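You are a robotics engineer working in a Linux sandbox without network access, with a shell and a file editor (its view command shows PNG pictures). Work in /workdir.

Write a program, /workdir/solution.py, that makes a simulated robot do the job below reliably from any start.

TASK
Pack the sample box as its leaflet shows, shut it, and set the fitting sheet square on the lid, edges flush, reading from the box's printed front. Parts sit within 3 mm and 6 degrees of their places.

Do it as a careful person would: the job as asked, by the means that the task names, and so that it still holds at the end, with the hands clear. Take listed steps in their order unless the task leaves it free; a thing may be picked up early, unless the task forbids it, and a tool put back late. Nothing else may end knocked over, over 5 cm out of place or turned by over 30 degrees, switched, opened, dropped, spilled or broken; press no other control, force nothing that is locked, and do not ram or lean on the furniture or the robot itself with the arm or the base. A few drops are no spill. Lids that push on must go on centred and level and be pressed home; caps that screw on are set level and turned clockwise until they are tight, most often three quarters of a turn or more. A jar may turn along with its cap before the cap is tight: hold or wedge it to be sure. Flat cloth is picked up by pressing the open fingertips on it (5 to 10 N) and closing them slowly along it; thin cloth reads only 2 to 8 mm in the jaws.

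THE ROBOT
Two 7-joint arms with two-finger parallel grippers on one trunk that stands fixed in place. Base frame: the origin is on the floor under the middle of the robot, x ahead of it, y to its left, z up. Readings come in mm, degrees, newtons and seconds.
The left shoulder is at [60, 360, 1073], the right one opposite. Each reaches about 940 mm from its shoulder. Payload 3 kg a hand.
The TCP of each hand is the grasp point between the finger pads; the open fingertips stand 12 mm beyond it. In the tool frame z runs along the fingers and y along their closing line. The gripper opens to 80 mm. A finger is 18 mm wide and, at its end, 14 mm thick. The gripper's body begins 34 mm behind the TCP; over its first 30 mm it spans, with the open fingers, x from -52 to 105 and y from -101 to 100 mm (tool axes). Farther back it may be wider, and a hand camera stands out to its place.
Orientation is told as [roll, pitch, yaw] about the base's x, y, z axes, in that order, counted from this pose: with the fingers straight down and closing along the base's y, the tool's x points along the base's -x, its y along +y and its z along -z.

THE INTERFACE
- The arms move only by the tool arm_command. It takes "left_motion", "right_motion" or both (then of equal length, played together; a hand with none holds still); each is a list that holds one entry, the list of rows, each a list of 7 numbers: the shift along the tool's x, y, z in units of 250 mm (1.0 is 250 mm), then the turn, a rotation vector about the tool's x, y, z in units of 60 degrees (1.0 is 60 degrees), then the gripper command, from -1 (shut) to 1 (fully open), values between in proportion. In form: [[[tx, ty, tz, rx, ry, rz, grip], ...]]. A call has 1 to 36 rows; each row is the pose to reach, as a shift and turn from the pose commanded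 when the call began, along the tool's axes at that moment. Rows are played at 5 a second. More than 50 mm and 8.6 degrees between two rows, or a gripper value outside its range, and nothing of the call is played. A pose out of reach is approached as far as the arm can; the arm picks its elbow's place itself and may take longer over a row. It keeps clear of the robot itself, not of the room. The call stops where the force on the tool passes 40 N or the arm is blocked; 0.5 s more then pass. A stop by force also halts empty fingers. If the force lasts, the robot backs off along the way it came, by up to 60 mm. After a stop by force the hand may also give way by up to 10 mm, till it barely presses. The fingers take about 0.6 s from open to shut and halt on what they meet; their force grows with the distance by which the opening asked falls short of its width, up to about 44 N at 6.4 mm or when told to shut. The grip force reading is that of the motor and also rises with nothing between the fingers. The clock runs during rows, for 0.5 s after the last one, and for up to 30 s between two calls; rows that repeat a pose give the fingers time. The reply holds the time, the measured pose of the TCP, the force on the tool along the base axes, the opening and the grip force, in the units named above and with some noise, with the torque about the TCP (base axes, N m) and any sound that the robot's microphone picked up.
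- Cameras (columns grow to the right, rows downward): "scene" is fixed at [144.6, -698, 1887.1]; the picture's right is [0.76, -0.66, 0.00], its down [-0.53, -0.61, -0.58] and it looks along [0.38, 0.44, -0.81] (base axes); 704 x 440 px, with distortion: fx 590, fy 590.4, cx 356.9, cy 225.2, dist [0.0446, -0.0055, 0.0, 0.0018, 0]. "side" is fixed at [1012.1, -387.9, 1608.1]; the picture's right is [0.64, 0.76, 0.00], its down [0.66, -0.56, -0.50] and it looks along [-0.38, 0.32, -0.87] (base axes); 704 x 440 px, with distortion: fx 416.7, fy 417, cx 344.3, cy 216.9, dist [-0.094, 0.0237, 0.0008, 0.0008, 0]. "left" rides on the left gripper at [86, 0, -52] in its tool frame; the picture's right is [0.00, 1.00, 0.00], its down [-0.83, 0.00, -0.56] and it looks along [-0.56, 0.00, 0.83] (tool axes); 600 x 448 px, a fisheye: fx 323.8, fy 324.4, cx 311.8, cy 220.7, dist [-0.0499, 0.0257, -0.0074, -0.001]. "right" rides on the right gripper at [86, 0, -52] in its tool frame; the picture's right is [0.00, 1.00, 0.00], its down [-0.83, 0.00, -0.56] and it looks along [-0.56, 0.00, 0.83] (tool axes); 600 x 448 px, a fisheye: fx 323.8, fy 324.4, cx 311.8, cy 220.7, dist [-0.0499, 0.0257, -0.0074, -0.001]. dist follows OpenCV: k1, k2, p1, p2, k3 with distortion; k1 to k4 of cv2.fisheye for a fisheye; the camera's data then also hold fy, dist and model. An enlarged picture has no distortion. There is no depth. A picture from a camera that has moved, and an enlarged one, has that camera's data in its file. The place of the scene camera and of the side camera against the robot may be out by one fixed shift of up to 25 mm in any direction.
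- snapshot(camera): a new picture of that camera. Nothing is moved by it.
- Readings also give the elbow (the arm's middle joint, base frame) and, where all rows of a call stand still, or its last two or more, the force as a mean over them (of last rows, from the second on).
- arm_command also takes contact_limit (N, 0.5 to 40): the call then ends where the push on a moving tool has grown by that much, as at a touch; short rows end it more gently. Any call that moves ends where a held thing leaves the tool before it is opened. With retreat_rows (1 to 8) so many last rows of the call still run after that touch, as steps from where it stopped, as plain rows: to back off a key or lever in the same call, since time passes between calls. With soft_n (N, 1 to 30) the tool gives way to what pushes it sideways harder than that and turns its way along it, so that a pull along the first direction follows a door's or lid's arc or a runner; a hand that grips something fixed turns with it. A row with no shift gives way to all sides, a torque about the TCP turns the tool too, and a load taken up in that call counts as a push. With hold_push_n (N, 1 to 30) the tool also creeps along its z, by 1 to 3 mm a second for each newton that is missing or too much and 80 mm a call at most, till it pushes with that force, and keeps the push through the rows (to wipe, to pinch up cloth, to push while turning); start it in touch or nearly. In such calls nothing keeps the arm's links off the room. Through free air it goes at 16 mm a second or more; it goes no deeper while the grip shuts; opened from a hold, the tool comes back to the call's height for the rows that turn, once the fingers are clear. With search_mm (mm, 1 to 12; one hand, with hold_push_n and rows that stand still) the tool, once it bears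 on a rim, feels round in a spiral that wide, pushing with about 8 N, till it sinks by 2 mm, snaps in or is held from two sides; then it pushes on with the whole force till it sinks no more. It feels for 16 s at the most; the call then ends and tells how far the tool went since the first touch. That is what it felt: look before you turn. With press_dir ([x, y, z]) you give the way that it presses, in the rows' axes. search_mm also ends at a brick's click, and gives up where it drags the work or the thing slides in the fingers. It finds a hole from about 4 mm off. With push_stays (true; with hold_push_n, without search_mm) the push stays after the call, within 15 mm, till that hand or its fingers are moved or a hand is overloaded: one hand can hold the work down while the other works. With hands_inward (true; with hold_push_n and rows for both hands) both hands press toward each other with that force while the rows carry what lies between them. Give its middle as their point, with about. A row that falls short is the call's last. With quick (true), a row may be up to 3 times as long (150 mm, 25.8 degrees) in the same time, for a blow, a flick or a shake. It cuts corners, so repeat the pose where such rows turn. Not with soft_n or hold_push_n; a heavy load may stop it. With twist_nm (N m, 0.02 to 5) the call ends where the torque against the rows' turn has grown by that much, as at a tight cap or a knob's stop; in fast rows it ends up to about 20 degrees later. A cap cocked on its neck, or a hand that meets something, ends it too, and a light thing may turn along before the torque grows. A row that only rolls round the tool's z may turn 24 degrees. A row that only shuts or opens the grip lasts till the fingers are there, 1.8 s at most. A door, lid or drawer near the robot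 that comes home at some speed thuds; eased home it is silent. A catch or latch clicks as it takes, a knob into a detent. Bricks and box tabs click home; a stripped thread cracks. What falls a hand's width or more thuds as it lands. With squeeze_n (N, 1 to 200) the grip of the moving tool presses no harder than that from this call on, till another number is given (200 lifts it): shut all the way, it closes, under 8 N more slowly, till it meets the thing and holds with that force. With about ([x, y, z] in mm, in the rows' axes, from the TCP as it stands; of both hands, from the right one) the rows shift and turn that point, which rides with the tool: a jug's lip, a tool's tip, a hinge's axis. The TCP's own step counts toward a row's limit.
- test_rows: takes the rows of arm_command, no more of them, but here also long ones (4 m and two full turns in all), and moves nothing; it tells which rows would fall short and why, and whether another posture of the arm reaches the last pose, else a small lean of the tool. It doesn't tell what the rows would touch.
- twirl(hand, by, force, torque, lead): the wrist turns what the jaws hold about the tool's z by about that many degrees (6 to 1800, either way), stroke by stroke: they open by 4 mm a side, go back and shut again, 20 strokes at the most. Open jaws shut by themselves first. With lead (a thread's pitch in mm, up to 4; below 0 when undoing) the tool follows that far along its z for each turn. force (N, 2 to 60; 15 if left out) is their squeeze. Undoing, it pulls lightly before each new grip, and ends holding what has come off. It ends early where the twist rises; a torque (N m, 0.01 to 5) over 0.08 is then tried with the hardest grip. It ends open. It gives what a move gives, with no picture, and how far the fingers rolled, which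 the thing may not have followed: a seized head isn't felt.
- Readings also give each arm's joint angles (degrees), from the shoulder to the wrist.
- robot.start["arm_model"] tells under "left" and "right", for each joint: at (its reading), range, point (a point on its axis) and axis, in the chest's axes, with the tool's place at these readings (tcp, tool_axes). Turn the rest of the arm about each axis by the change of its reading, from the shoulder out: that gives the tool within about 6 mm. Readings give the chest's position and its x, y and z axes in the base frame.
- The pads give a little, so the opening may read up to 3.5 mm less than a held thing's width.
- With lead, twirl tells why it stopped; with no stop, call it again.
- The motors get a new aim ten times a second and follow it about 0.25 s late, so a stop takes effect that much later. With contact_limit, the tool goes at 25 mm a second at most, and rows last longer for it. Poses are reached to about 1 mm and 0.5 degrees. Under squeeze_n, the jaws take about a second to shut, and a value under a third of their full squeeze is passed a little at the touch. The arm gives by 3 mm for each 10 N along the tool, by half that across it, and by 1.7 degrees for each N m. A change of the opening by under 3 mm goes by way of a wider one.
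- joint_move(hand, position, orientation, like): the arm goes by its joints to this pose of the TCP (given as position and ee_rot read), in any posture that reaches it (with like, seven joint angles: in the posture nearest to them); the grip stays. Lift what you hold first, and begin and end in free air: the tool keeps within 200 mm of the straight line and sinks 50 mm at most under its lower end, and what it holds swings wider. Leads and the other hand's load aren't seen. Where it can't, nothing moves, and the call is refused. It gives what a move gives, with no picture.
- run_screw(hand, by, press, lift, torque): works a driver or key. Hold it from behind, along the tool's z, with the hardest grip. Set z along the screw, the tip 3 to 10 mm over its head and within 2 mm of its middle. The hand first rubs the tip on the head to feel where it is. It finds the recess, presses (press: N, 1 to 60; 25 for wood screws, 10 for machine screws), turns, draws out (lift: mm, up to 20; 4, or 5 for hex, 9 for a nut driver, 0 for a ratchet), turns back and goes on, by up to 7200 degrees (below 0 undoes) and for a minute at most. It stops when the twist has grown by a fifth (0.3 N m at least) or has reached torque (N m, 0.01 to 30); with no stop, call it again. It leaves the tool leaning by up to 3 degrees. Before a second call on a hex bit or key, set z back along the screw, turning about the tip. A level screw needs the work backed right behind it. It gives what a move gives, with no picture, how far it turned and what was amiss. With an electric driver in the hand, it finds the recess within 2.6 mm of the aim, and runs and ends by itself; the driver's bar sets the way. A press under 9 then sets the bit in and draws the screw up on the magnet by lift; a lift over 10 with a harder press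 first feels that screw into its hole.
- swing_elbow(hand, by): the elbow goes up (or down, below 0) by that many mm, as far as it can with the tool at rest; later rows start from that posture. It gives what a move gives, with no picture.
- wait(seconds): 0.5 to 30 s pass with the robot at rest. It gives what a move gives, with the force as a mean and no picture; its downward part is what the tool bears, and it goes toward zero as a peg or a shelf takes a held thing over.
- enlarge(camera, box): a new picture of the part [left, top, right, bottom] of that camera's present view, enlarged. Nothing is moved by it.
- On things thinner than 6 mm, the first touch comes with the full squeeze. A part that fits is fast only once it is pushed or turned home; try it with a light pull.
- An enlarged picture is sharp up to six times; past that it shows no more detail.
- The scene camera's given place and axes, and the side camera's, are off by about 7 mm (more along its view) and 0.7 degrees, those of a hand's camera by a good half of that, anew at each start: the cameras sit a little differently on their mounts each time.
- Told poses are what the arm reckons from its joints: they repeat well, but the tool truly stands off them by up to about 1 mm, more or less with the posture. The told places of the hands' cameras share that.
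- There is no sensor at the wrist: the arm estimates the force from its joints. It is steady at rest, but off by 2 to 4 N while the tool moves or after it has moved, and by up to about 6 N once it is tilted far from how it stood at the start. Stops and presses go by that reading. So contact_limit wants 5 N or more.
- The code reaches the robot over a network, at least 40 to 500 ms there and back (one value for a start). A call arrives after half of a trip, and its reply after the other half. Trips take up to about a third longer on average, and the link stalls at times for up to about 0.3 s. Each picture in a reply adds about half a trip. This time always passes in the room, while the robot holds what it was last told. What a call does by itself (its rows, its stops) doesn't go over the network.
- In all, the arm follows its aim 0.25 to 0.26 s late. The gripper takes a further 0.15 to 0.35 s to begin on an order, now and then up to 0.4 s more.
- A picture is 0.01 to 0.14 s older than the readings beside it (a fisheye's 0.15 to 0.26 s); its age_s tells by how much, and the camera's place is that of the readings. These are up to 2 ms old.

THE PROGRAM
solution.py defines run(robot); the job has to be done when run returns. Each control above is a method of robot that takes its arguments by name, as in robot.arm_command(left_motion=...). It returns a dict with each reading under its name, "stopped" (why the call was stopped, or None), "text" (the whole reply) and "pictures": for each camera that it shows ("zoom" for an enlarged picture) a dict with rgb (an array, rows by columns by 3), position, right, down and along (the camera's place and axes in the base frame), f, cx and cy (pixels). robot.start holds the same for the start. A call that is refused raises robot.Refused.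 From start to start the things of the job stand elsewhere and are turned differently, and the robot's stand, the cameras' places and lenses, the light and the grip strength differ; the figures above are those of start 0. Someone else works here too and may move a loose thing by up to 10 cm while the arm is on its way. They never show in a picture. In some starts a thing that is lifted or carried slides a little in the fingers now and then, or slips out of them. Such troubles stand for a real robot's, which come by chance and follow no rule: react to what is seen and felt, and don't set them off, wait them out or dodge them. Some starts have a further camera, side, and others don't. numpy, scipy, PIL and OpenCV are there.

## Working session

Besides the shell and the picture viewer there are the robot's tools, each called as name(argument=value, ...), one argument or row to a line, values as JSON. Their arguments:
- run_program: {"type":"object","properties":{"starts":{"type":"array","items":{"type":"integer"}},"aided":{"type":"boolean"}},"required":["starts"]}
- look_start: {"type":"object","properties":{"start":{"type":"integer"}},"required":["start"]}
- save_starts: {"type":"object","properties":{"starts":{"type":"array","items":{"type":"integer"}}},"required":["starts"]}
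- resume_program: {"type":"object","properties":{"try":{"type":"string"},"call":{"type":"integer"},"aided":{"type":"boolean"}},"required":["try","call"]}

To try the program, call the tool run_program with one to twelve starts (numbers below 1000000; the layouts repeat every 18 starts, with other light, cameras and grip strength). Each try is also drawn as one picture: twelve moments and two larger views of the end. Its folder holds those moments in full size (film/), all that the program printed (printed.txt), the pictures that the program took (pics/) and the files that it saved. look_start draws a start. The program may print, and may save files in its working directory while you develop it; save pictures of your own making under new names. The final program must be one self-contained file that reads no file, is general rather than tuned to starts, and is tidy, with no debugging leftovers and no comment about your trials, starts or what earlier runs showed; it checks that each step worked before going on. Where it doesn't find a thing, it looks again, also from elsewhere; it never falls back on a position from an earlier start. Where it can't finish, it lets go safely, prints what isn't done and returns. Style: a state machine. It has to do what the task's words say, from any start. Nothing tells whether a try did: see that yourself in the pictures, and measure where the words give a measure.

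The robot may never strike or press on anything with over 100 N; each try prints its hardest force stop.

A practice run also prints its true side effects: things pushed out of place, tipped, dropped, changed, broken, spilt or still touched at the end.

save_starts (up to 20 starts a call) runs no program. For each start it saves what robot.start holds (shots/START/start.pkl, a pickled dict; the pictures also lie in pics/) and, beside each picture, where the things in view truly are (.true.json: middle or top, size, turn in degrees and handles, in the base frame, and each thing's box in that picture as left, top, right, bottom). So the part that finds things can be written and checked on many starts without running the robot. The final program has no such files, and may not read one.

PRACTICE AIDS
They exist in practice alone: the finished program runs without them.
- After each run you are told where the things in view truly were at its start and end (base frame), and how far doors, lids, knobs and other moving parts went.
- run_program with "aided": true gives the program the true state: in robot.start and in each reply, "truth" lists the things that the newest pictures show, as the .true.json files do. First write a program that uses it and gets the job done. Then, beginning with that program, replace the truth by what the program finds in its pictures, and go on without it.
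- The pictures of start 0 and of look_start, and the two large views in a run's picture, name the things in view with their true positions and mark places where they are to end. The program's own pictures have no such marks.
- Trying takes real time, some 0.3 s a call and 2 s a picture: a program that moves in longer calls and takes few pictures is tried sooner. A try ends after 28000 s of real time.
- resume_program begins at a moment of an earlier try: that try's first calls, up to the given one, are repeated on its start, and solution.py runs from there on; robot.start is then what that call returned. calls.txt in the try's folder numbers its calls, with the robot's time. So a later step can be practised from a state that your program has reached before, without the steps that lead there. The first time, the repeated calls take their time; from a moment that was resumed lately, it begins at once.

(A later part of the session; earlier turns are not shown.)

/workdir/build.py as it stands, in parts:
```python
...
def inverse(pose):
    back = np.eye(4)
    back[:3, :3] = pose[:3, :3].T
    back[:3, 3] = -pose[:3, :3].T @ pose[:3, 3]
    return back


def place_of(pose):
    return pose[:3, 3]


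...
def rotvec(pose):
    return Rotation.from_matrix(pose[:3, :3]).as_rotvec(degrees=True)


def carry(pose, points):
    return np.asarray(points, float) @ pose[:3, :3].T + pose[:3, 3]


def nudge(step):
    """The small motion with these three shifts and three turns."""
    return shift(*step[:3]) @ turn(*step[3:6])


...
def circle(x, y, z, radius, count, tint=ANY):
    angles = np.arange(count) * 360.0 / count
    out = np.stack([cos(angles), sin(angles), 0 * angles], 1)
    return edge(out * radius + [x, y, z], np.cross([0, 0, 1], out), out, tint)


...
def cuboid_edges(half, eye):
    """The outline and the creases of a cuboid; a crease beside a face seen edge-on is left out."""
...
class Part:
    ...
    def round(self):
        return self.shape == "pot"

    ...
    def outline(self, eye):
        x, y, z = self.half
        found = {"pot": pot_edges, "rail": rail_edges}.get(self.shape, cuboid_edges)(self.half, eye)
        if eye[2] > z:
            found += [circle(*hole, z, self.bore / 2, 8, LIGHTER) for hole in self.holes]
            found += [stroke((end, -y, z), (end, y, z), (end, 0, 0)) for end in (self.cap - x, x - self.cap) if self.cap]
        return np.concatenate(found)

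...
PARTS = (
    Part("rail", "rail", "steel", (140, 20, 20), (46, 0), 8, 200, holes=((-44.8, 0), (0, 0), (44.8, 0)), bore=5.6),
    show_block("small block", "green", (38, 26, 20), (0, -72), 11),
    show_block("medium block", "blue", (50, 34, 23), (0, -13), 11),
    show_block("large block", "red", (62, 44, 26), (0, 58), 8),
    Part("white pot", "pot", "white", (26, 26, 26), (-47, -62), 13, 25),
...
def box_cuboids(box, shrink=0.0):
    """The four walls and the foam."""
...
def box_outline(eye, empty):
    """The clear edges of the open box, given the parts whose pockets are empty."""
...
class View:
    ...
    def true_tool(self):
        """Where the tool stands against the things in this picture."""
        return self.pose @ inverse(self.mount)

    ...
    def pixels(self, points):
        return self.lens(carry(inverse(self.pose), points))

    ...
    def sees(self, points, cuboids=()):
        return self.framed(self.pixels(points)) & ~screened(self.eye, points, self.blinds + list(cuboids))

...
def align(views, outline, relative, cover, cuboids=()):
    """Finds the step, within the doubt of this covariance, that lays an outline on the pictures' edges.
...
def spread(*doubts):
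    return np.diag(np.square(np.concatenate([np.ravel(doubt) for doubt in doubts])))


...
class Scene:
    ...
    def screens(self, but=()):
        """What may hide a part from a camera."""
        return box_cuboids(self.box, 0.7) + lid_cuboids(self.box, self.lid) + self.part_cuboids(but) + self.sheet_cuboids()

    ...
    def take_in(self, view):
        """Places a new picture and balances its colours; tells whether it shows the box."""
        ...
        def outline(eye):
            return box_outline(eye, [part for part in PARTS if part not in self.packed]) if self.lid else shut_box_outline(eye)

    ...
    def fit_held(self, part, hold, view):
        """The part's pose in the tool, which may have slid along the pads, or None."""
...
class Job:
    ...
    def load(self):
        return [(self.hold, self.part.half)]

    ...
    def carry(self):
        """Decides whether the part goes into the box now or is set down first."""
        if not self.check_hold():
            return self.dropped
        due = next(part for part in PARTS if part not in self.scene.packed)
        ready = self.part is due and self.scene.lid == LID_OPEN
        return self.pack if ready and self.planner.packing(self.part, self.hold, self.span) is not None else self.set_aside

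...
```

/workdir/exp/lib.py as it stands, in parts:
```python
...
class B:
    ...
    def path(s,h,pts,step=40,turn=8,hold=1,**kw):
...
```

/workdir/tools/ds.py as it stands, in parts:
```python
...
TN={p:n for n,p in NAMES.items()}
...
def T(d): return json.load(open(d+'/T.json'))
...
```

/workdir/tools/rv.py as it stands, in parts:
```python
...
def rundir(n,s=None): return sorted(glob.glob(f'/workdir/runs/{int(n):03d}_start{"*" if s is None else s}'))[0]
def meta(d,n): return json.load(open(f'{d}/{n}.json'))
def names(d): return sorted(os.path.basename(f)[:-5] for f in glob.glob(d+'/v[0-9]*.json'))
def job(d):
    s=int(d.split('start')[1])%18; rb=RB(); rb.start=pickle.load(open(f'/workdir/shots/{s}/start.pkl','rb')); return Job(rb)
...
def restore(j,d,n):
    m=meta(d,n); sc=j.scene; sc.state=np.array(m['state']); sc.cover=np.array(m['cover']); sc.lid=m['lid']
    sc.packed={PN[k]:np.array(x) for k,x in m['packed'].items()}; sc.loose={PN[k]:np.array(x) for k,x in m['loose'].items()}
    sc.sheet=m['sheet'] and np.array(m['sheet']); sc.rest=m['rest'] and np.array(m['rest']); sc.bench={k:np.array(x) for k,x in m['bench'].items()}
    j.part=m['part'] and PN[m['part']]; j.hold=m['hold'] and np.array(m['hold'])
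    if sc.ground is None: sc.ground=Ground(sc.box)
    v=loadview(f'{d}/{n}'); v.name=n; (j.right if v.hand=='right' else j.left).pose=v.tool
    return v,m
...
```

View /workdir/start0/pics/000_scene.png

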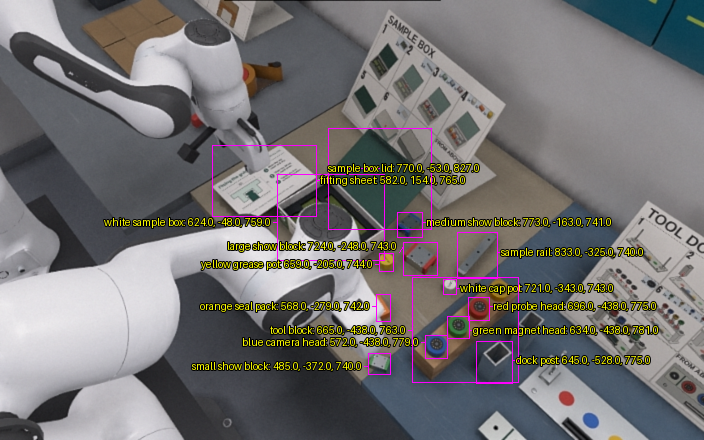

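```bash
cd /workdir && ls runs | tr '\n' ' '; ls runs/012_start2 | head -100 | tr '\n' ' '; cat runs/012_start2/printed.txt | cut -c1-200
```

```text
002_start0 003_start0 004_start0 005_start0 006_start0 007_start0 008_start1 008_start11 009_start1 009_start10 009_start13 009_start16 009_start17 009_start2 009_start3 009_start4 009_start6 009_start7 010_start2 011_start2 012_start0 012_start2 012_start8 013_start2 014_start2 015_start2 016_start2 017_start2 018_start2 019_start2 020_start2 calls.txt film film.png pics printed.txt solution.py v003.json v003.png v005.json v005.png v007.json v007.png v009.json v009.png v011.json v011.png v013.json v013.png v015.json v015.png v018.json v018.png v020.json v020.png v022.json v022.png v024.json v024.png v028.json v028.png v036.json v036.png v038.json v038.png v044.json v044.png v050.json v050.png v054.json v054.png v057.json v057.png v065.json v065.png v068.json v068.png v073.json v073.png v076.json v076.png v079.json v079.png v082.json v082.png v090.json v090.png v092.json v092.png v098.json v098.png v104.json v104.png v108.json v108.png v111.json v111.png v119.json v119.png v122.json v122.png v127.json v127.png v130.json v130.png v138.json v138.png v140.json v140.png v142.json v142.png v145.json v145.png v150.json v150.png v153.json v153.png v161.json v161.png v163.json v163.png v169.json v169.png v175.json v175.png v179.json v179.png v182.json v182.png v190.json v190.png #0 t=0 survey 
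   v024 sheet [-253.7    31.74  -25.11] [  -0.     -0.   -107.99]
   find rail [ 183. -184.   10.] v024
   find small block [  69. -299.   10.] v024
   find medium block [ -36. -247.   11.] v024
   find large block [  55. -222.   13.] v024
   find white pot [-157. -151.   13.] v024
   find orange pack [ -57. -176.   12.] v024
   find yellow pot [-159.   10.   14.] v024
#25 t=44 pick rail
   v028 no box
#28 t=58 close_on  132 [ 0. -0.  0.] jaws 36.0 out [0. 0. 1.]
   v036 no box
   v036 held w 20.0 d [-0.37  0.42 -0.08] [-0.03  0.   -0.16] 
#36 t=67 pack rail
   v038 held w 20.0 d [-0.18 -0.22 -0.11] [ 0.02  0.07 -0.06] in box [ 0.4   1.29 47.93] [-11.11   0.45   0.47]
   v044 held w 20.0 d [ 0.36 -0.11  0.98] [0.03 0.29 0.03] in box [-0.27  0.26 15.42] [-11.15   0.14  -0.18]
   v050 held w 20.0 d [-0.11 -0.02  0.24] [ 0.02 -0.11 -0.  ] in box [-0.16  0.5   3.14] [-11.    -0.33  -0.23]
   v054 pocket True [-0.13  1.12  0.12] [-0.03 -0.08 -0.66]
Packed the rail.
#54 t=89 pick large block
   v057 no box
#57 t=95 close_on  90 [ 0. 12. -0.] jaws 60.0 out [0. 0. 1.]
   v065 no box
   v065 held w 43.7 d [-0.33  0.05  0.19] [ 0.03 -0.7  -0.04] 
#65 t=106 set_aside large block
   parking [ 135. -195.   13.] [-0.    0.   97.44]
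   v068 no box
   v068 held w 43.7 d [-0.23  0.03  0.21] [ 0.04 -0.07 -0.07] 
   v073 no box
#73 t=115 pick small block
   v076 no box
   find small block False v076
#76 t=118 search small block
   find small block [  73. -202.   10.] v079
#79 t=124 pick small block
#82 t=128 close_on  70 [ 0. -0.  0.] jaws 35.0 out [0. 0. 1.]
   v090 no box
   v090 held w 25.5 d [0.5  0.15 0.19] [-0.01 -0.83  0.04] 
#90 t=137 pack small block
   v092 held w 25.5 d [ 0.22  0.03 -0.08] [-0.03 -0.27  0.04] in box [ 0.06  0.37 47.68] [ 0.13 -0.38 -0.09]
   v098 held w 25.5 d [-0.07  0.    0.09] [-0.02  0.11  0.01] in box [ 0.48 -0.59 15.79] [-0.51 -0.09  0.42]
   v104 held w 25.5 d [ 0.05  0.   -0.03] [ 0.01 -0.04  0.01] in box [-0.03 -0.74  1.6 ] [-0.51 -0.16 -0.07]
   v108 pocket True [-0.98 -0.91 -0.04] [ 0.01  0.   -0.06]
Packed the small block.
#108 t=158 pick medium block
   v111 no box
#111 t=160 close_on  75 [ 0. 12. -0.] jaws 43.0 out [0. 0. 1.]
   v119 no box
   v119 held w 33.7 d [-0.55  0.15 -0.49] [-0.02 -0.07  0.02] 
#119 t=169 set_aside medium block
   parking [ -75.  -270.    11.5] [ -0.    -0.   -52.54]
   v122 no box
   v122 held w 33.7 d [ 0.2   0.02 -0.04] [-0.03 -0.16  0.03] 
   v127 no box
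#127 t=183 pick medium block
   v130 no box
#130 t=185 close_on  -60 [0. 0. 0.] jaws 50.0 out [0. 0. 1.]
   v138 no box
   v138 held w 33.7 d [-1.43  0.12 -0.48] [ 0.04  0.37 -0.03] 
#138 t=195 pack medium block
   v140 held w 33.7 d [ 0.45  0.02 -0.32] [ 0.05 -0.06  0.  ] in box [-1.24 -1.49 47.95] [-0.42  0.27 -0.43]
#140 t=201 withdraw 
   v142 held w 33.7 d [ 0.19  0.07 -0.13] [ 0.01 -0.14 -0.  ] in box [-1.29 -0.73 68.09] [-0.44  0.11 -0.42]
#142 t=202 set_aside medium block
   parking [-150.   -75.    11.5] [ 0.  -0.   7.4]
   v145 no box
   v145 held w 33.7 d [-0.12 -0.03  0.07] [ 0.01 -0.05 -0.02] 
  #146 STOP stopped in row 9 (right hand): the force on the tool changed by as much as was asked; the commanded pose now lies on the row's line, as far along as the tool got
  #146 short right [0.67 0.1 ] joints [30.5, 31.5, 3.4, 130.5, -5.4, 17.9, 38.6] F [2.2, 1.0, 1.4] w 33.7
#150 t=214 pick medium block
#153 t=216 close_on  0 [ 0. -0. -0.] jaws 50.0 out [0. 0. 1.]
   v161 no box
   v161 held w 33.7 d [-0.62  0.16  0.03] [-0.1  -0.14  0.1 ] 
#161 t=226 pack medium block
   v163 held w 33.7 d [ 0.04  0.05 -0.11] [-0.01  0.57  0.02] in box [-0.5  -0.81 48.13] [-0.16  0.22 -0.43]
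   v169 held w 33.7 d [-0.01 -0.01  0.05] [0.   0.36 0.01] in box [ 0.42 -0.77 15.97] [-0.3   0.16 -0.28]
   v175 held w 33.7 d [-0.15  0.01  0.07] [-0.01 -0.   -0.01] in box [-0.02 -0.77  6.78] [-0.09 -0.11 -0.08]
   v179 pocket True [-0.89 -0.76 -0.05] [ 0.01 -0.01 -0.08]
Packed the medium block.
#179 t=247 pick large block
   v182 no box
#182 t=251 close_on  90 [ 0. -0. -0.] jaws 60.0 out [0. 0. 1.]
   v190 no box
   v190 held w 43.7 d [-0.7   0.17 -0.28] [-0.15 -0.62  0.12] 
#190 t=261 pack large block
   v192 held w 43.7 d [ 0.62 -0.01 -0.32] [-0.03 -0.67  0.07] in box [-0.61  1.54 47.47] [ 0.01 -0.54  0.2 ]
   v198 held w 43.7 d [ 0.28  0.02 -0.31] [-0.08 -0.26  0.01] in box [-1.01 -0.29 16.86] [-0.37  0.1   0.18]
   v204 held w 43.7 d [-0.13  0.01  0.16] [-0.02  0.24  0.01] in box [ 0.17 -0.67  4.59] [-0.46  0.17  0.26]
   v208 pocket True [-0.66 -0.76 -0.04] [ 0.   -0.03  0.26]
Packed the large block.
#208 t=283 pick white pot
   v211 no box
#211 t=286 close_on  82 [ 0. -0. -0.] jaws 42.0 out [0. 0. 1.]
   v219 no box
   v219 held w 25.2 d [ 0.78  0.14 -1.14] [-0.02 -0.69 -0.  ] 
#219 t=296 pack white pot
   v221 held w 25.2 d [ 0.22  0.03 -0.19] [-0.   -0.08  0.  ] in box [ 0.32  0.52 47.75] [-0.13  0.28 90.03]
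   v227 held w 25.2 d [ 0.3  -0.02 -0.07] [-0.02  0.26 -0.  ] in box [ 0.08 -0.17 16.74] [-0.4   0.27 90.16]
   v233 held w 25.2 d [-0.05  0.01 -0.05] [-0.01 -0.23  0.  ] in box [ 0.59 -0.22  1.45] [-0.32 -0.5  90.16]
   v237 pocket True [0.7  0.23 0.02] [-0.    0.01 -0.  ]
Packed the white pot.
#237 t=317 pick orange pack
   v240 no box
   v243 no box
#243 t=323 close_on  70 [ 0. -0. -0.] jaws 44.0 out [0. 0. 1.]
   v251 no box
   v251 held w 27.0 d [-0.04  0.19  0.11] [-0.11 -0.89  0.09] 
#251 t=332 set_aside orange pack
   parking [-105. -180.   12.] [ 0.    0.   97.43]
   v254 no box
   v254 held w 27.0 d [-0.15 -0.01  0.16] [-0.07 -0.06 -0.  ] 
   v259 no box
#259 t=342 pick orange pack
   v262 no box
#262 t=346 close_on  0 [ 0.  0. -0.] jaws 66.0 out [0. 0. 1.]
   v270 no box
   v270 held w 48.8 d [-1.03  0.2   0.13] [-0.08  0.91  0.06] 
#270 t=355 pack orange pack
   v272 held w 48.8 d [ 0.44  0.06 -0.28] [-0.11  0.09  0.02] in box [ 0.76 -1.04 48.69] [ -0.18   0.15 179.94]
   find yellow pot False v278
   v278 held w 48.8 d [ 0.13 -0.02 -0.06] [ 0.11 -0.   -0.05] in box [ 0.92 -0.3  15.63] [   0.35   -0.14 -179.98]
  #283 STOP stopped in row 4 (right hand): the force on the tool changed by as much as was asked; the commanded pose now lies on the row's line, as far along as the tool got
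  #283 short right [7.68 0.13] joints [3.5, 47.7, 32.5, 100.9, -34.7, 42.7, -118.6] F [0.6, 0.1, 0.6] w 48.8
   v284 held w 48.8 d [ 0.04  0.   -0.17] [-0.06 -0.35  0.02] in box [ 0.28 -1.    9.14] [   0.22    0.42 -179.97]
#284 t=374 withdraw 
   v286 held w 48.8 d [-0.25 -0.01  0.17] [-0.09  0.04  0.04] in box [ 0.31 -0.76 63.85] [ -0.07  -0.38 179.94]
#286 t=376 pack orange pack
   v288 held w 48.8 d [ 0.19  0.02 -0.07] [-0.03  0.26 -0.02] in box [ 0.23 -0.18 47.43] [  0.05   0.82 179.99]
   v294 held w 48.8 d [ 0.08 -0.04 -0.05] [0.04 0.06 0.01] in box [ 0.39 -0.02 16.02] [  0.07   0.8  179.96]
  #299 STOP stopped in row 4 (right hand): the force on the tool changed by as much as was asked; the commanded pose now lies on the row's line, as far along as the tool got
  #299 short right [8.  0.2] joints [3.5, 47.6, 32.5, 101.1, -34.7, 42.2, -118.6] F [0.7, 2.8, 0.0] w 48.8
   v300 held w 48.8 d [-0.    0.02 -0.1 ] [-0.01 -0.41  0.01] in box [ 0.67 -1.17  9.26] [ -0.58  -0.23 179.95]
#300 t=390 withdraw 
   v302 held w 48.8 d [-0.22  0.01  0.12] [-0.07  0.19 -0.  ] in box [ 0.76 -1.07 63.44] [ -0.1   -0.51 179.97]
#302 t=392 pack orange pack
   v304 held w 48.8 d [0.17 0.02 0.  ] [-0.02  0.12 -0.02] in box [-0.02  0.14 48.52] [  0.15   0.82 179.98]
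   v310 held w 48.8 d [ 0.06 -0.04 -0.02] [ 0.05  0.1  -0.02] in box [ 0.31 -1.15 16.76] [  -0.15   -0.82 -179.97]
  #315 STOP stopped in row 4 (right hand): the force on the tool changed by as much as was asked; the commanded pose now lies on the row's line, as far along as the tool got
  #315 short right [7.83 0.31] joints [3.7, 47.6, 32.4, 101.0, -34.7, 42.7, -118.6] F [1.1, 0.1, 0.8] w 48.8
   v316 held w 48.8 d [ 0.08 -0.   -0.14] [ 0.04 -0.35 -0.05] in box [ 0.47 -0.3   9.12] [  -0.09    0.35 -179.91]
#316 t=405 withdraw 
   v318 held w 48.8 d [-0.33  0.01  0.19] [-0.05  0.13 -0.  ] in box [-0.01 -0.34 63.57] [  -0.2     0.18 -179.97]
#318 t=408 pack orange pack
   v320 held w 48.8 d [ 0.22  0.   -0.07] [-0.05  0.17  0.01] in box [-0.14  0.29 47.6 ] [ -0.19   0.02 179.72]
   v326 held w 48.8 d [-0.05 -0.02  0.11] [ 0.05  0.25 -0.  ] in box [ 0.22 -0.97 15.63] [ -0.6    1.04 179.76]
  #331 STOP stopped in row 4 (right hand): the force on the tool changed by as much as was asked; the commanded pose now lies on the row's line, as far along as the tool got
  #331 short right [7.68 0.27] joints [3.6, 47.8, 32.5, 100.7, -34.4, 42.8, -118.9] F [1.7, 2.1, 1.7] w 48.8
   v332 held w 48.8 d [ 0.05 -0.01 -0.19] [-0.   -0.55  0.  ] in box [ 1.44 -0.41  9.2 ] [   0.12    0.64 -179.84]
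#332 t=421 withdraw 
   v334 held w 48.8 d [-0.24 -0.02  0.13] [-0.05  0.1   0.01] in box [ 0.71 -0.04 63.64] [   0.04    0.55 -179.9 ]
#334 t=423 pack orange pack
   v336 held w 48.8 d [ 0.26  0.03 -0.06] [-0.05  0.17  0.01] in box [-0.18 -0.86 48.63] [ -0.31   0.32 179.61]
   v342 held w 48.8 d [-0.01 -0.01  0.01] [ 0.07  0.15 -0.01] in box [-0.15 -0.45 16.27] [   0.36   -0.47 -179.92]
  #347 STOP stopped in row 4 (right hand): the force on the tool changed by as much as was asked; the commanded pose now lies on the row's line, as far along as the tool got
  #347 short right [7.51 0.4 ] joints [3.6, 47.8, 32.4, 100.7, -34.3, 42.9, -119.0] F [1.8, 0.7, 0.1] w 48.8
   v348 held w 48.8 d [-0.02  0.04 -0.1 ] [ 0.03 -0.48 -0.04] in box [ 0.79 -0.58  9.21] [   0.01    0.93 -179.84]
#348 t=436 withdraw 
   v350 held w 48.8 d [-0.22  0.    0.14] [-0.06  0.2   0.  ] in box [-0.39 -0.58 63.64] [  -0.07    0.68 -179.87]
#350 t=438 pack orange pack
   v352 held w 48.8 d [ 0.28 -0.04 -0.06] [-0.08  0.13  0.06] in box [-0.01 -0.68 47.44] [   0.24   -0.3  -179.95]
   v358 held w 48.8 d [-0.04  0.    0.05] [ 0.11  0.03 -0.05] in box [ 0.58 -0.38 16.23] [   0.55   -0.53 -179.75]
  #363 STOP stopped in row 4 (right hand): the force on the tool changed by as much as was asked; the commanded pose now lies on the row's line, as far along as the tool got
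  #363 short right [7.8  0.34] joints [3.6, 47.5, 32.2, 101.3, -34.6, 41.9, -118.7] F [1.2, 0.0, 1.6] w 48.8
   v364 held w 48.8 d [ 0.08 -0.01 -0.17] [ 0.02 -0.34 -0.  ] in box [ 0.8  -0.36  9.2 ] [   0.53    0.03 -179.74]
#364 t=452 withdraw 
   v366 held w 48.8 d [-0.3   0.04  0.16] [-0.04  0.17 -0.02] in box [ 0.62 -0.38 64.18] [ -0.03  -0.47 179.75]
#366 t=454 pack orange pack
   v368 held w 48.8 d [ 0.2  -0.    0.02] [ 0.03  0.03 -0.04] in box [ 0.58  0.42 48.2 ] [  -0.16   -0.68 -179.69]
   v374 held w 48.8 d [ 0.02 -0.   -0.  ] [ 0.1   0.17 -0.03] in box [ 0.28 -0.73 15.99] [ -0.65   0.56 179.91]
  #379 STOP stopped in row 4 (right hand): the force on the tool changed by as much as was asked; the commanded pose now lies on the row's line, as far along as the tool got
  #379 short right [7.58 0.11] joints [3.8, 47.5, 32.2, 101.0, -34.3, 42.4, -118.5] F [0.4, 1.4, 1.7] w 48.8
   v380 held w 48.8 d [ 0.07 -0.01 -0.16] [ 0.02 -0.41 -0.03] in box [ 1.25 -0.15  9.16] [ -0.41  -0.46 179.95]
#380 t=467 withdraw 
   v382 held w 48.8 d [-0.33  0.    0.16] [-0.1   0.17  0.03] in box [ 0.37  0.45 63.72] [ -0.28  -0.24 179.86]
#382 t=469 pack orange pack
   v384 held w 48.8 d [ 0.28  0.01 -0.09] [-0.12  0.2   0.07] in box [ 0.33 -0.34 47.76] [  0.62   0.48 179.81]
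   v390 held w 48.8 d [ 0.03 -0.05  0.02] [ 0.1   0.05 -0.04] in box [ 0.39 -0.74 16.66] [ -0.64   0.84 179.88]
  #395 STOP stopped in row 4 (right hand): the force on the tool changed by as much as was asked; the commanded pose now lies on the row's line, as far along as the tool got
  #395 short right [7.67 0.13] joints [3.7, 47.4, 32.1, 101.3, -34.4, 42.1, -118.5] F [1.0, 1.3, 0.5] w 48.8
   v396 held w 48.8 d [ 0.05  0.03 -0.1 ] [ 0.05 -0.43 -0.06] in box [ 0.53 -0.07  9.14] [ -0.41  -0.27 179.96]
#396 t=483 withdraw 
   v398 held w 48.8 d [-0.38 -0.02  0.18] [-0.11  0.19  0.03] in box [ 0.11 -0.23 63.52] [ -0.28  -0.02 179.9 ]
#398 t=485 pack orange pack
Stopped: could not get the orange pack into its pocket
  #399 STOP stopped in row 13 (right hand): the force on the tool changed by as much as was asked; the commanded pose now lies on the row's line, as far along as the tool got
  #399 short right [45.48  0.2 ] joints [3.7, 47.4, 32.1, 101.3, -34.4, 42.0, -118.5] F [0.1, 0.8, 1.3] w 48.8
Not done: pack the orange pack, pack the yellow pot, shut the lid, set the sheet on the lid
calls 404 time 499.4 cpu 39
```

```bash
cd /workdir && cat tools/ds.py; cat > tools/hv.py <<'E'
import sys; sys.path.insert(0,'/workdir/tools')
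from rv import *
d=rundir(sys.argv[1],sys.argv[2]); j=job(d); ims=[]
for n in sys.argv[3:]:
    v,m=restore(j,d,'v'+n); sc=j.scene
    v.blinds.append((v.tool@j.hold,j.part.half+2)); ok=sc.take_in(v); v.blinds.pop()
    h=sc.fit_held(j.part,j.hold,v); print(n,ok,h is not None and (place_of(h),rotvec(h@inverse(j.hold))))
    P=v.true_tool@h; t={x['name']:x for x in m['truth']}; print(' est',place_of(P),'true',t.get(TN[j.part],{}).get('centre'),'box',sc.state[12:],t.get('white sample box',{}).get('centre'))
    im=cv2.imread(f'{d}/v{n}.png'); c=v.pixels(place_of(P)).astype(int); K=4; x0,y0=max(c[0]-130,0),max(c[1]-90,0)
    im=cv2.resize(im[y0:y0+180,x0:x0+260],None,fx=K,fy=K,interpolation=cv2.INTER_CUBIC)
    e=j.part.outline(carry(inverse(P),v.eye)); pts=carry(P,e[:,0]); pts=pts[v.sees(pts)]
    for p in v.pixels(pts): cv2.circle(im,tuple(np.int32((p-[x0,y0]+.5)*K)),2,(255,0,255),-1)
    if ok:
        e=box_outline(carry(inverse(sc.box),v.eye),[p for p in PARTS if p not in sc.packed]); pts=carry(sc.box,e[:,0]); pts=pts[v.sees(pts,[(P,j.part.half)]+sc.screens()[1:])]
        for p in v.pixels(pts): cv2.circle(im,tuple(np.int32((p-[x0,y0]+.5)*K)),2,(0,255,0),-1)
    ims.append(im)
cv2.imwrite('/tmp/a.png',np.vstack(ims))
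E
python3 tools/hv.py 12 2 278 284
```

```text
import sys; sys.path[:0]=['/workdir','/workdir/tools']
import json,glob,time,cv2,numpy as np
from build import *
from cam import loadpic
NAMES=dict(zip(['sample rail','small show block','medium show block','large show block','white cap pot','orange seal pack','yellow grease pot'],PARTS))
TN={p:n for n,p in NAMES.items()}
SETS=sorted(glob.glob('/workdir/runs/009_start*'),key=lambda d:int(d.split('start')[1]))
def loadview(path,hand=None):
    p=loadpic(path); n=path.split('/')[-1]
    return View(p,hand or p.get('hand') or ('left' if n[0]=='L' else 'right'),np.array(p['tool']),p['width'])
def T(d): return json.load(open(d+'/T.json'))
def truepose(t,part=None):
    return shift(*t['centre'][:2],TABLE+part.half[2])@turn(z=t['yaw'])
def truebox(T):
    t=T['white sample box']; return shift(*t['centre'][:2],TABLE)@turn(z=t['yaw']+90)
def draw(view,items,scale=2,img=None,cuboids=()):
    im=cv2.resize(view.rgb[:,:,::-1].clip(0,255).astype(np.uint8),None,fx=scale,fy=scale,interpolation=cv2.INTER_CUBIC) if img is None else img
    for pose,outline,col in items:
        e=outline(carry(inverse(pose),view.eye)); P=carry(pose,e[:,0]); P=P[view.sees(P,cuboids)]
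        for u in (view.pixels(P)+.5)*scale-.5: cv2.circle(im,(int(u[0]*16),int(u[1]*16)),16,col,-1,cv2.LINE_AA,4)
    return im
278 True (array([-0.25,  0.26, 11.8 ]), array([ 0.11, -0.  , -0.05]))
 est [600.49  -0.96 781.77] true [602.0, -2.0, 783.0] box [648.67  -8.16 729.84  -7.41] [648.0, -9.0, 759.0]
284 True (array([-0.28,  0.28, 11.62]), array([-0.06, -0.35,  0.02]))
 est [601.12  -1.71 775.28] true [602.0, -2.0, 776.0] box [648.69  -8.2  729.84  -7.44] [648.0, -9.0, 759.0]
```

View /tmp/a.png

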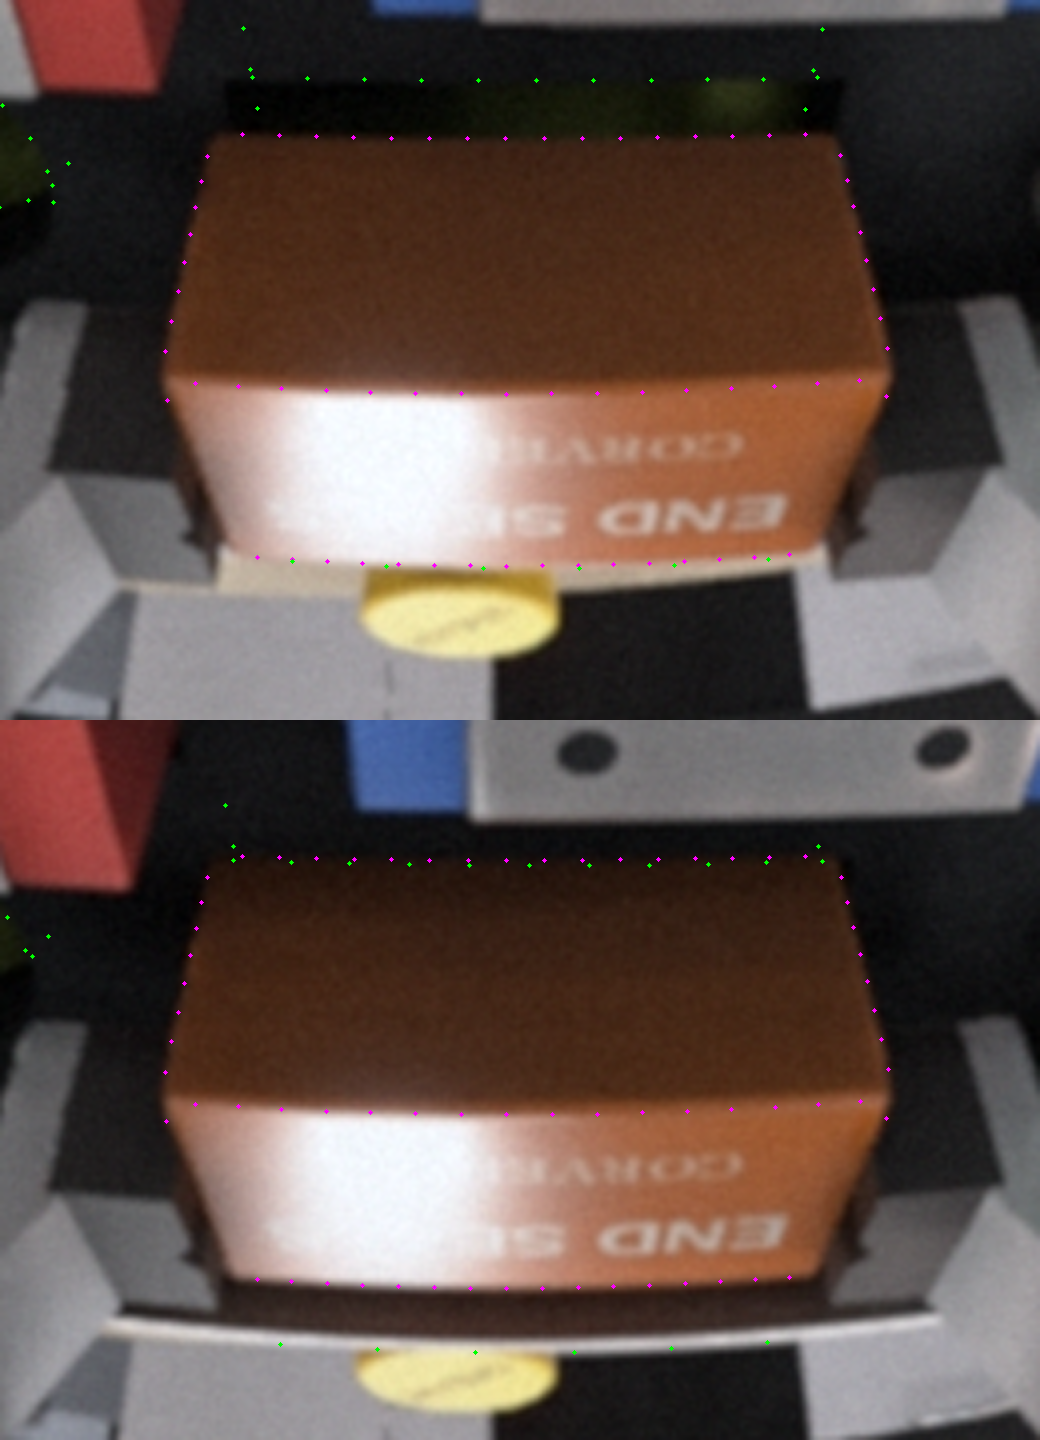

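```bash
cd /workdir && cat > tools/hb.py <<'E'
import sys; sys.path.insert(0,'/workdir/tools')
from rv import *
import build,collections
res=collections.defaultdict(list)
for d in [x for a in sys.argv[1:] for x in sorted(glob.glob(f'/workdir/runs/{int(a):03d}_start*'))]:
    j=job(d)
    for n in names(d):
        m=meta(d,n)
        if not m['hold'] or m['hand']!='right' or not m['truth']: continue
        v,m=restore(j,d,n); sc=j.scene
        v.mount = v.mount @ nudge(sc.state[:6]); v.pose=v.tool@v.mount
        t={x['name']:x for x in m['truth']}.get(TN[j.part])
        if not t: continue
        hold=j.hold
        f=align([v],j.part.outline,lambda _,s: inverse(v.mount)@nudge(s)@hold,spread(2,2,2,.5,1,.5),box_cuboids(sc.box,.7))
        h=nudge(f.step)@hold; P=v.tool@h
        e=v.tool[:3,:3].T@(place_of(P)-t['centre']); e0=v.tool[:3,:3].T@(place_of(v.tool@hold)-t['centre'])
        res[d[-10:],j.part.name,round(m['width'])].append(np.r_[e,e0,f.share,place_of(h)])
for k,a in res.items(): print(k,len(a),np.mean(a,0))
E
python3 tools/hb.py 10 12
```

```text
('010_start2', 'rail', 20) 4 [-0.28  0.11 -0.24 -0.09 -0.06 -0.17  0.97 -0.84  0.46 12.88]
('010_start2', 'large block', 44) 17 [-1.46 -0.11 -0.03 -0.97 -0.22  0.    0.67 -1.37  0.22 15.82]
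('012_start0', 'rail', 20) 4 [-0.18  0.17  0.26 -0.25  0.17  0.15  0.98  0.18 -0.12 14.3 ]
('012_start2', 'rail', 20) 4 [ 0.02 -0.12  0.03  0.09 -0.23 -0.36  0.97 -0.32  0.29 14.52]
('012_start2', 'large block', 44) 6 [-1.41 -0.32  0.34 -1.2  -0.39  0.4   0.73 -1.74  0.19 16.54]
('012_start2', 'small block', 26) 4 [-1.33 -0.08  0.23 -1.32 -0.14  0.14  0.84  0.28  0.19 15.22]
('012_start2', 'medium block', 34) 10 [-1.26  0.04  0.4  -1.19 -0.03  0.59  0.75 -1.1   0.19 11.97]
('012_start2', 'white pot', 25) 4 [ 1.35 -0.36 -0.    0.88 -0.43  0.49  0.97  1.14  0.19 10.55]
('012_start2', 'orange pack', 27) 2 [-2.45  0.13  1.61 -2.11  0.    1.37  1.   -0.45  0.23 12.29]
('012_start2', 'orange pack', 49) 33 [-1.48 -0.26  1.02 -1.45 -0.26  1.    0.9  -0.33  0.28 11.71]
('012_start8', 'rail', 20) 6 [ 0.14  0.15  0.37  0.19  0.27  0.5   0.99 -0.84 -0.38 13.49]
```

```bash
cd /workdir && python3 tools/hv.py 12 2 098 198 227; python3 -c "
import cv2;i=cv2.imread('/tmp/a.png');print(i.shape);cv2.imwrite('/tmp/a.png',cv2.resize(i,None,fx=.8,fy=.8,interpolation=cv2.INTER_AREA))"; cat shots/2/pics/000_scene.true.json | python3 -c "
import json,sys
for t in json.load(sys.stdin): print({k:v for k,v in t.items() if k in('name','size')})"
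```

```text
098 True (array([ 0.4 ,  0.19, 15.2 ]), array([-0.02,  0.11,  0.01]))
 est [639.15 -78.96 779.95] true [639.0, -80.0, 780.0] box [647.85  -7.98 729.86  -7.46] [648.0, -9.0, 759.0]
198 True (array([-0.25,  0.26, 16.07]), array([-0.08, -0.26,  0.01]))
 est [655.87  48.05 784.03] true [656.0, 47.0, 784.0] box [648.31  -8.43 729.87  -7.34] [648.0, -9.0, 759.0]
227 True (array([ 1.19,  0.15, 10.6 ]), array([-0.02,  0.26, -0.  ]))
 est [594.18 -63.61 783.91] true [593.0, -64.0, 784.0] box [648.59  -8.23 729.87  -7.39] [648.0, -9.0, 759.0]
(2160, 1040, 3)Traceback (most recent call last):
  File "<string>", line 3, in <module>
    for t in json.load(sys.stdin): print({k:v for k,v in t.items() if k in('name','size')})
                                                         ^^^^^^^
AttributeError: 'str' object has no attribute 'items'
```

View /tmp/a.png

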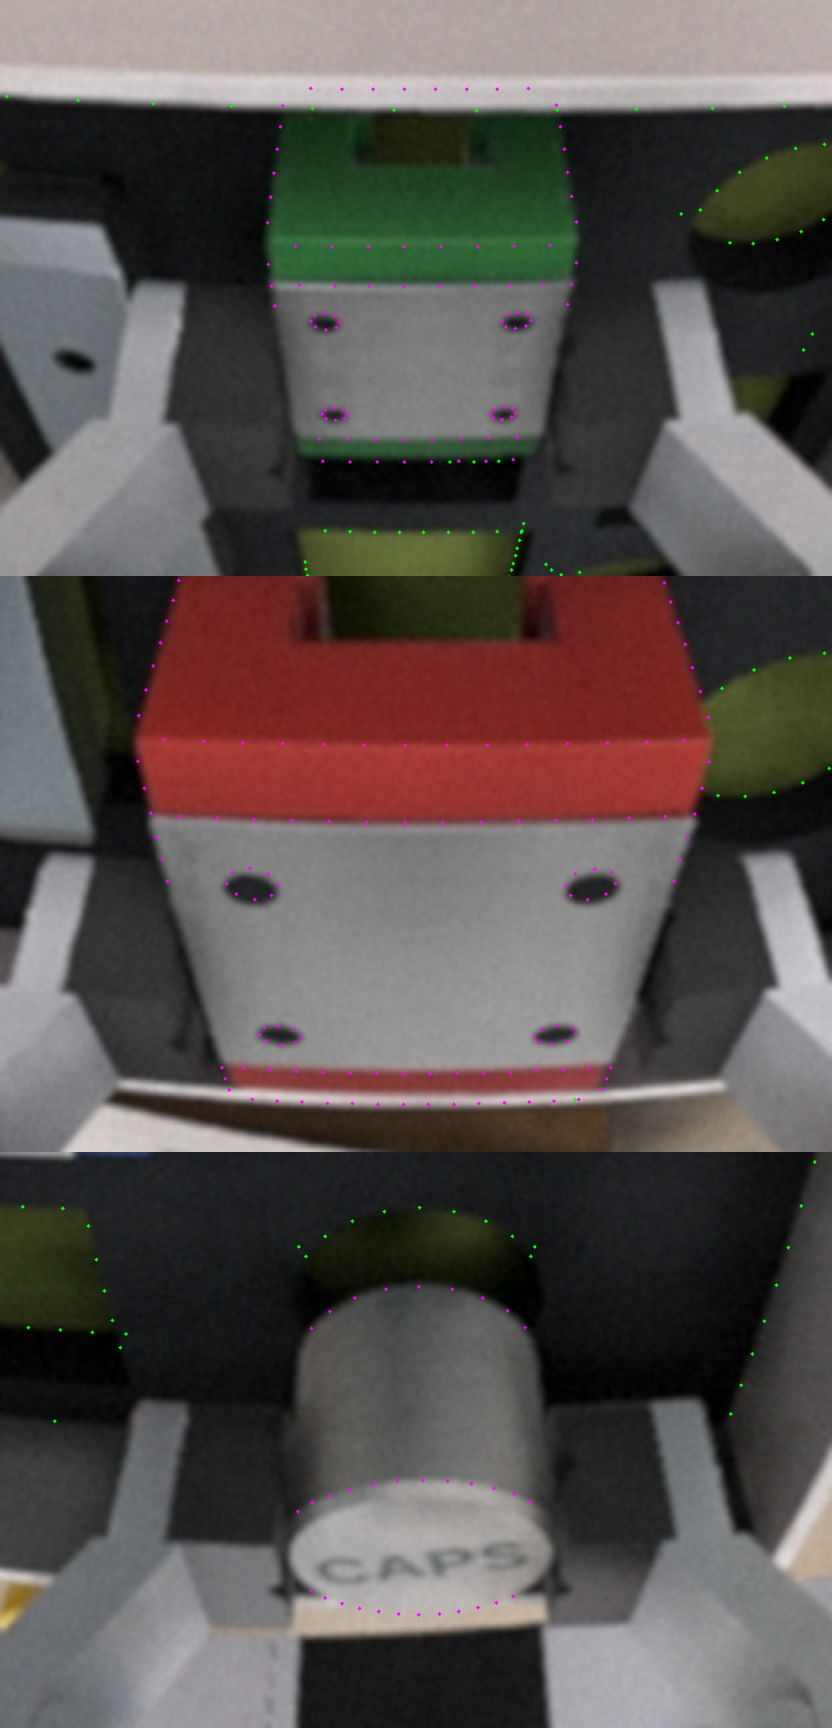

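```bash
cd /workdir && cat > /tmp/c.py <<'E'
import sys; sys.path.insert(0,'/workdir/tools')
from rv import *
d=rundir(12,2); j=job(d)
for ns in (['v251','v254'],['v270','v272','v278','v288','v294']):
  for sh in ([0,0,0],[.3,.3,0],[.4,.4,0],[.4,.4,.2],[.4,.4,.4],[.5,.5,.3]):
    R=[]
    for n in ns:
        v,m=restore(j,d,n); sc=j.scene
        v.mount = v.mount @ nudge(sc.state[:6]); v.pose=v.tool@v.mount
        t={x['name']:x for x in m['truth']}.get(TN[j.part]); hold=j.hold
        f=align([v],lambda eye:np.concatenate(cuboid_edges(j.part.half-sh,eye)),lambda _,s: inverse(v.mount)@nudge(s)@hold,spread(2,2,2,.5,1,.5),box_cuboids(sc.box,.7))
        h=nudge(f.step)@hold; P=v.tool@h
        R.append(np.r_[place_of(P)-t['centre'],f.share,f.score,rotvec(h@inverse(hold))])
    print(sh,np.mean(R,0))
E
python3 /tmp/c.py; python3 -c "
import json
d=json.load(open('/workdir/shots/2/pics/000_scene.true.json'));print(type(d),list(d)[:5])
for t in d.get('things',d.get('truth',[])): print(t['name'],t.get('size'))"
```

```text
[0, 0, 0] [ 0.3   2.42 -1.62  1.   34.24 -0.16 -0.55  0.01]
[0.3, 0.3, 0] [ 0.08  1.01 -0.4   0.97 36.18 -0.18  0.75  0.01]
[0.4, 0.4, 0] [ 0.02  0.61 -0.11  0.97 36.33 -0.19  0.78  0.02]
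[0.4, 0.4, 0.2] [-0.02  0.34  0.17  0.97 34.1  -0.14  0.9   0.02]
[0.4, 0.4, 0.4] [-0.04  0.31  0.05  0.99 34.02 -0.18 -0.24 -0.01]
[0.5, 0.5, 0.3] [-0.1  -0.18  0.57  0.97 34.09 -0.14  0.97  0.02]
[0, 0, 0] [-0.83  0.55 -1.23  0.91 42.31 -0.02  0.3   0.  ]
[0.3, 0.3, 0] [-0.26  0.45 -0.64  0.92 42.82 -0.04  0.02 -0.  ]
[0.4, 0.4, 0] [-0.05  0.42 -0.43  0.92 42.62 -0.05 -0.07 -0.01]
[0.4, 0.4, 0.2] [ 0.13  0.38 -0.16  0.9  40.37  0.    0.1   0.  ]
[0.4, 0.4, 0.4] [ 0.5   0.21  0.1   0.88 38.17  0.07 -0.55 -0.05]
[0.5, 0.5, 0.3] [ 0.47  0.33  0.11  0.89 39.09  0.02 -0.3   0.  ]
<class 'dict'> ['time_s', 'things']
white sample box [214.0, 152.0, 58.0]
sample rail [140.0, 20.0, 20.0]
large show block [62.0, 44.0, 26.0]
medium show block [50.0, 34.0, 23.0]
small show block [38.0, 26.0, 20.0]
yellow grease pot [32.0, 32.0, 28.0]
white cap pot [26.0, 26.0, 26.0]
orange seal pack [50.0, 28.0, 24.0]
fitting sheet [210.0, 148.0, 1.0]
blue camera head [40.0, 40.0, 74.0]
green magnet head [40.0, 40.0, 70.0]
red probe head [40.0, 40.0, 81.0]
dock post [32.0, 44.0, 90.0]
tool block [54.0, 250.0, 66.0]
sample box lid None
yellow nozzle head [40.0, 40.0, 80.0]
```

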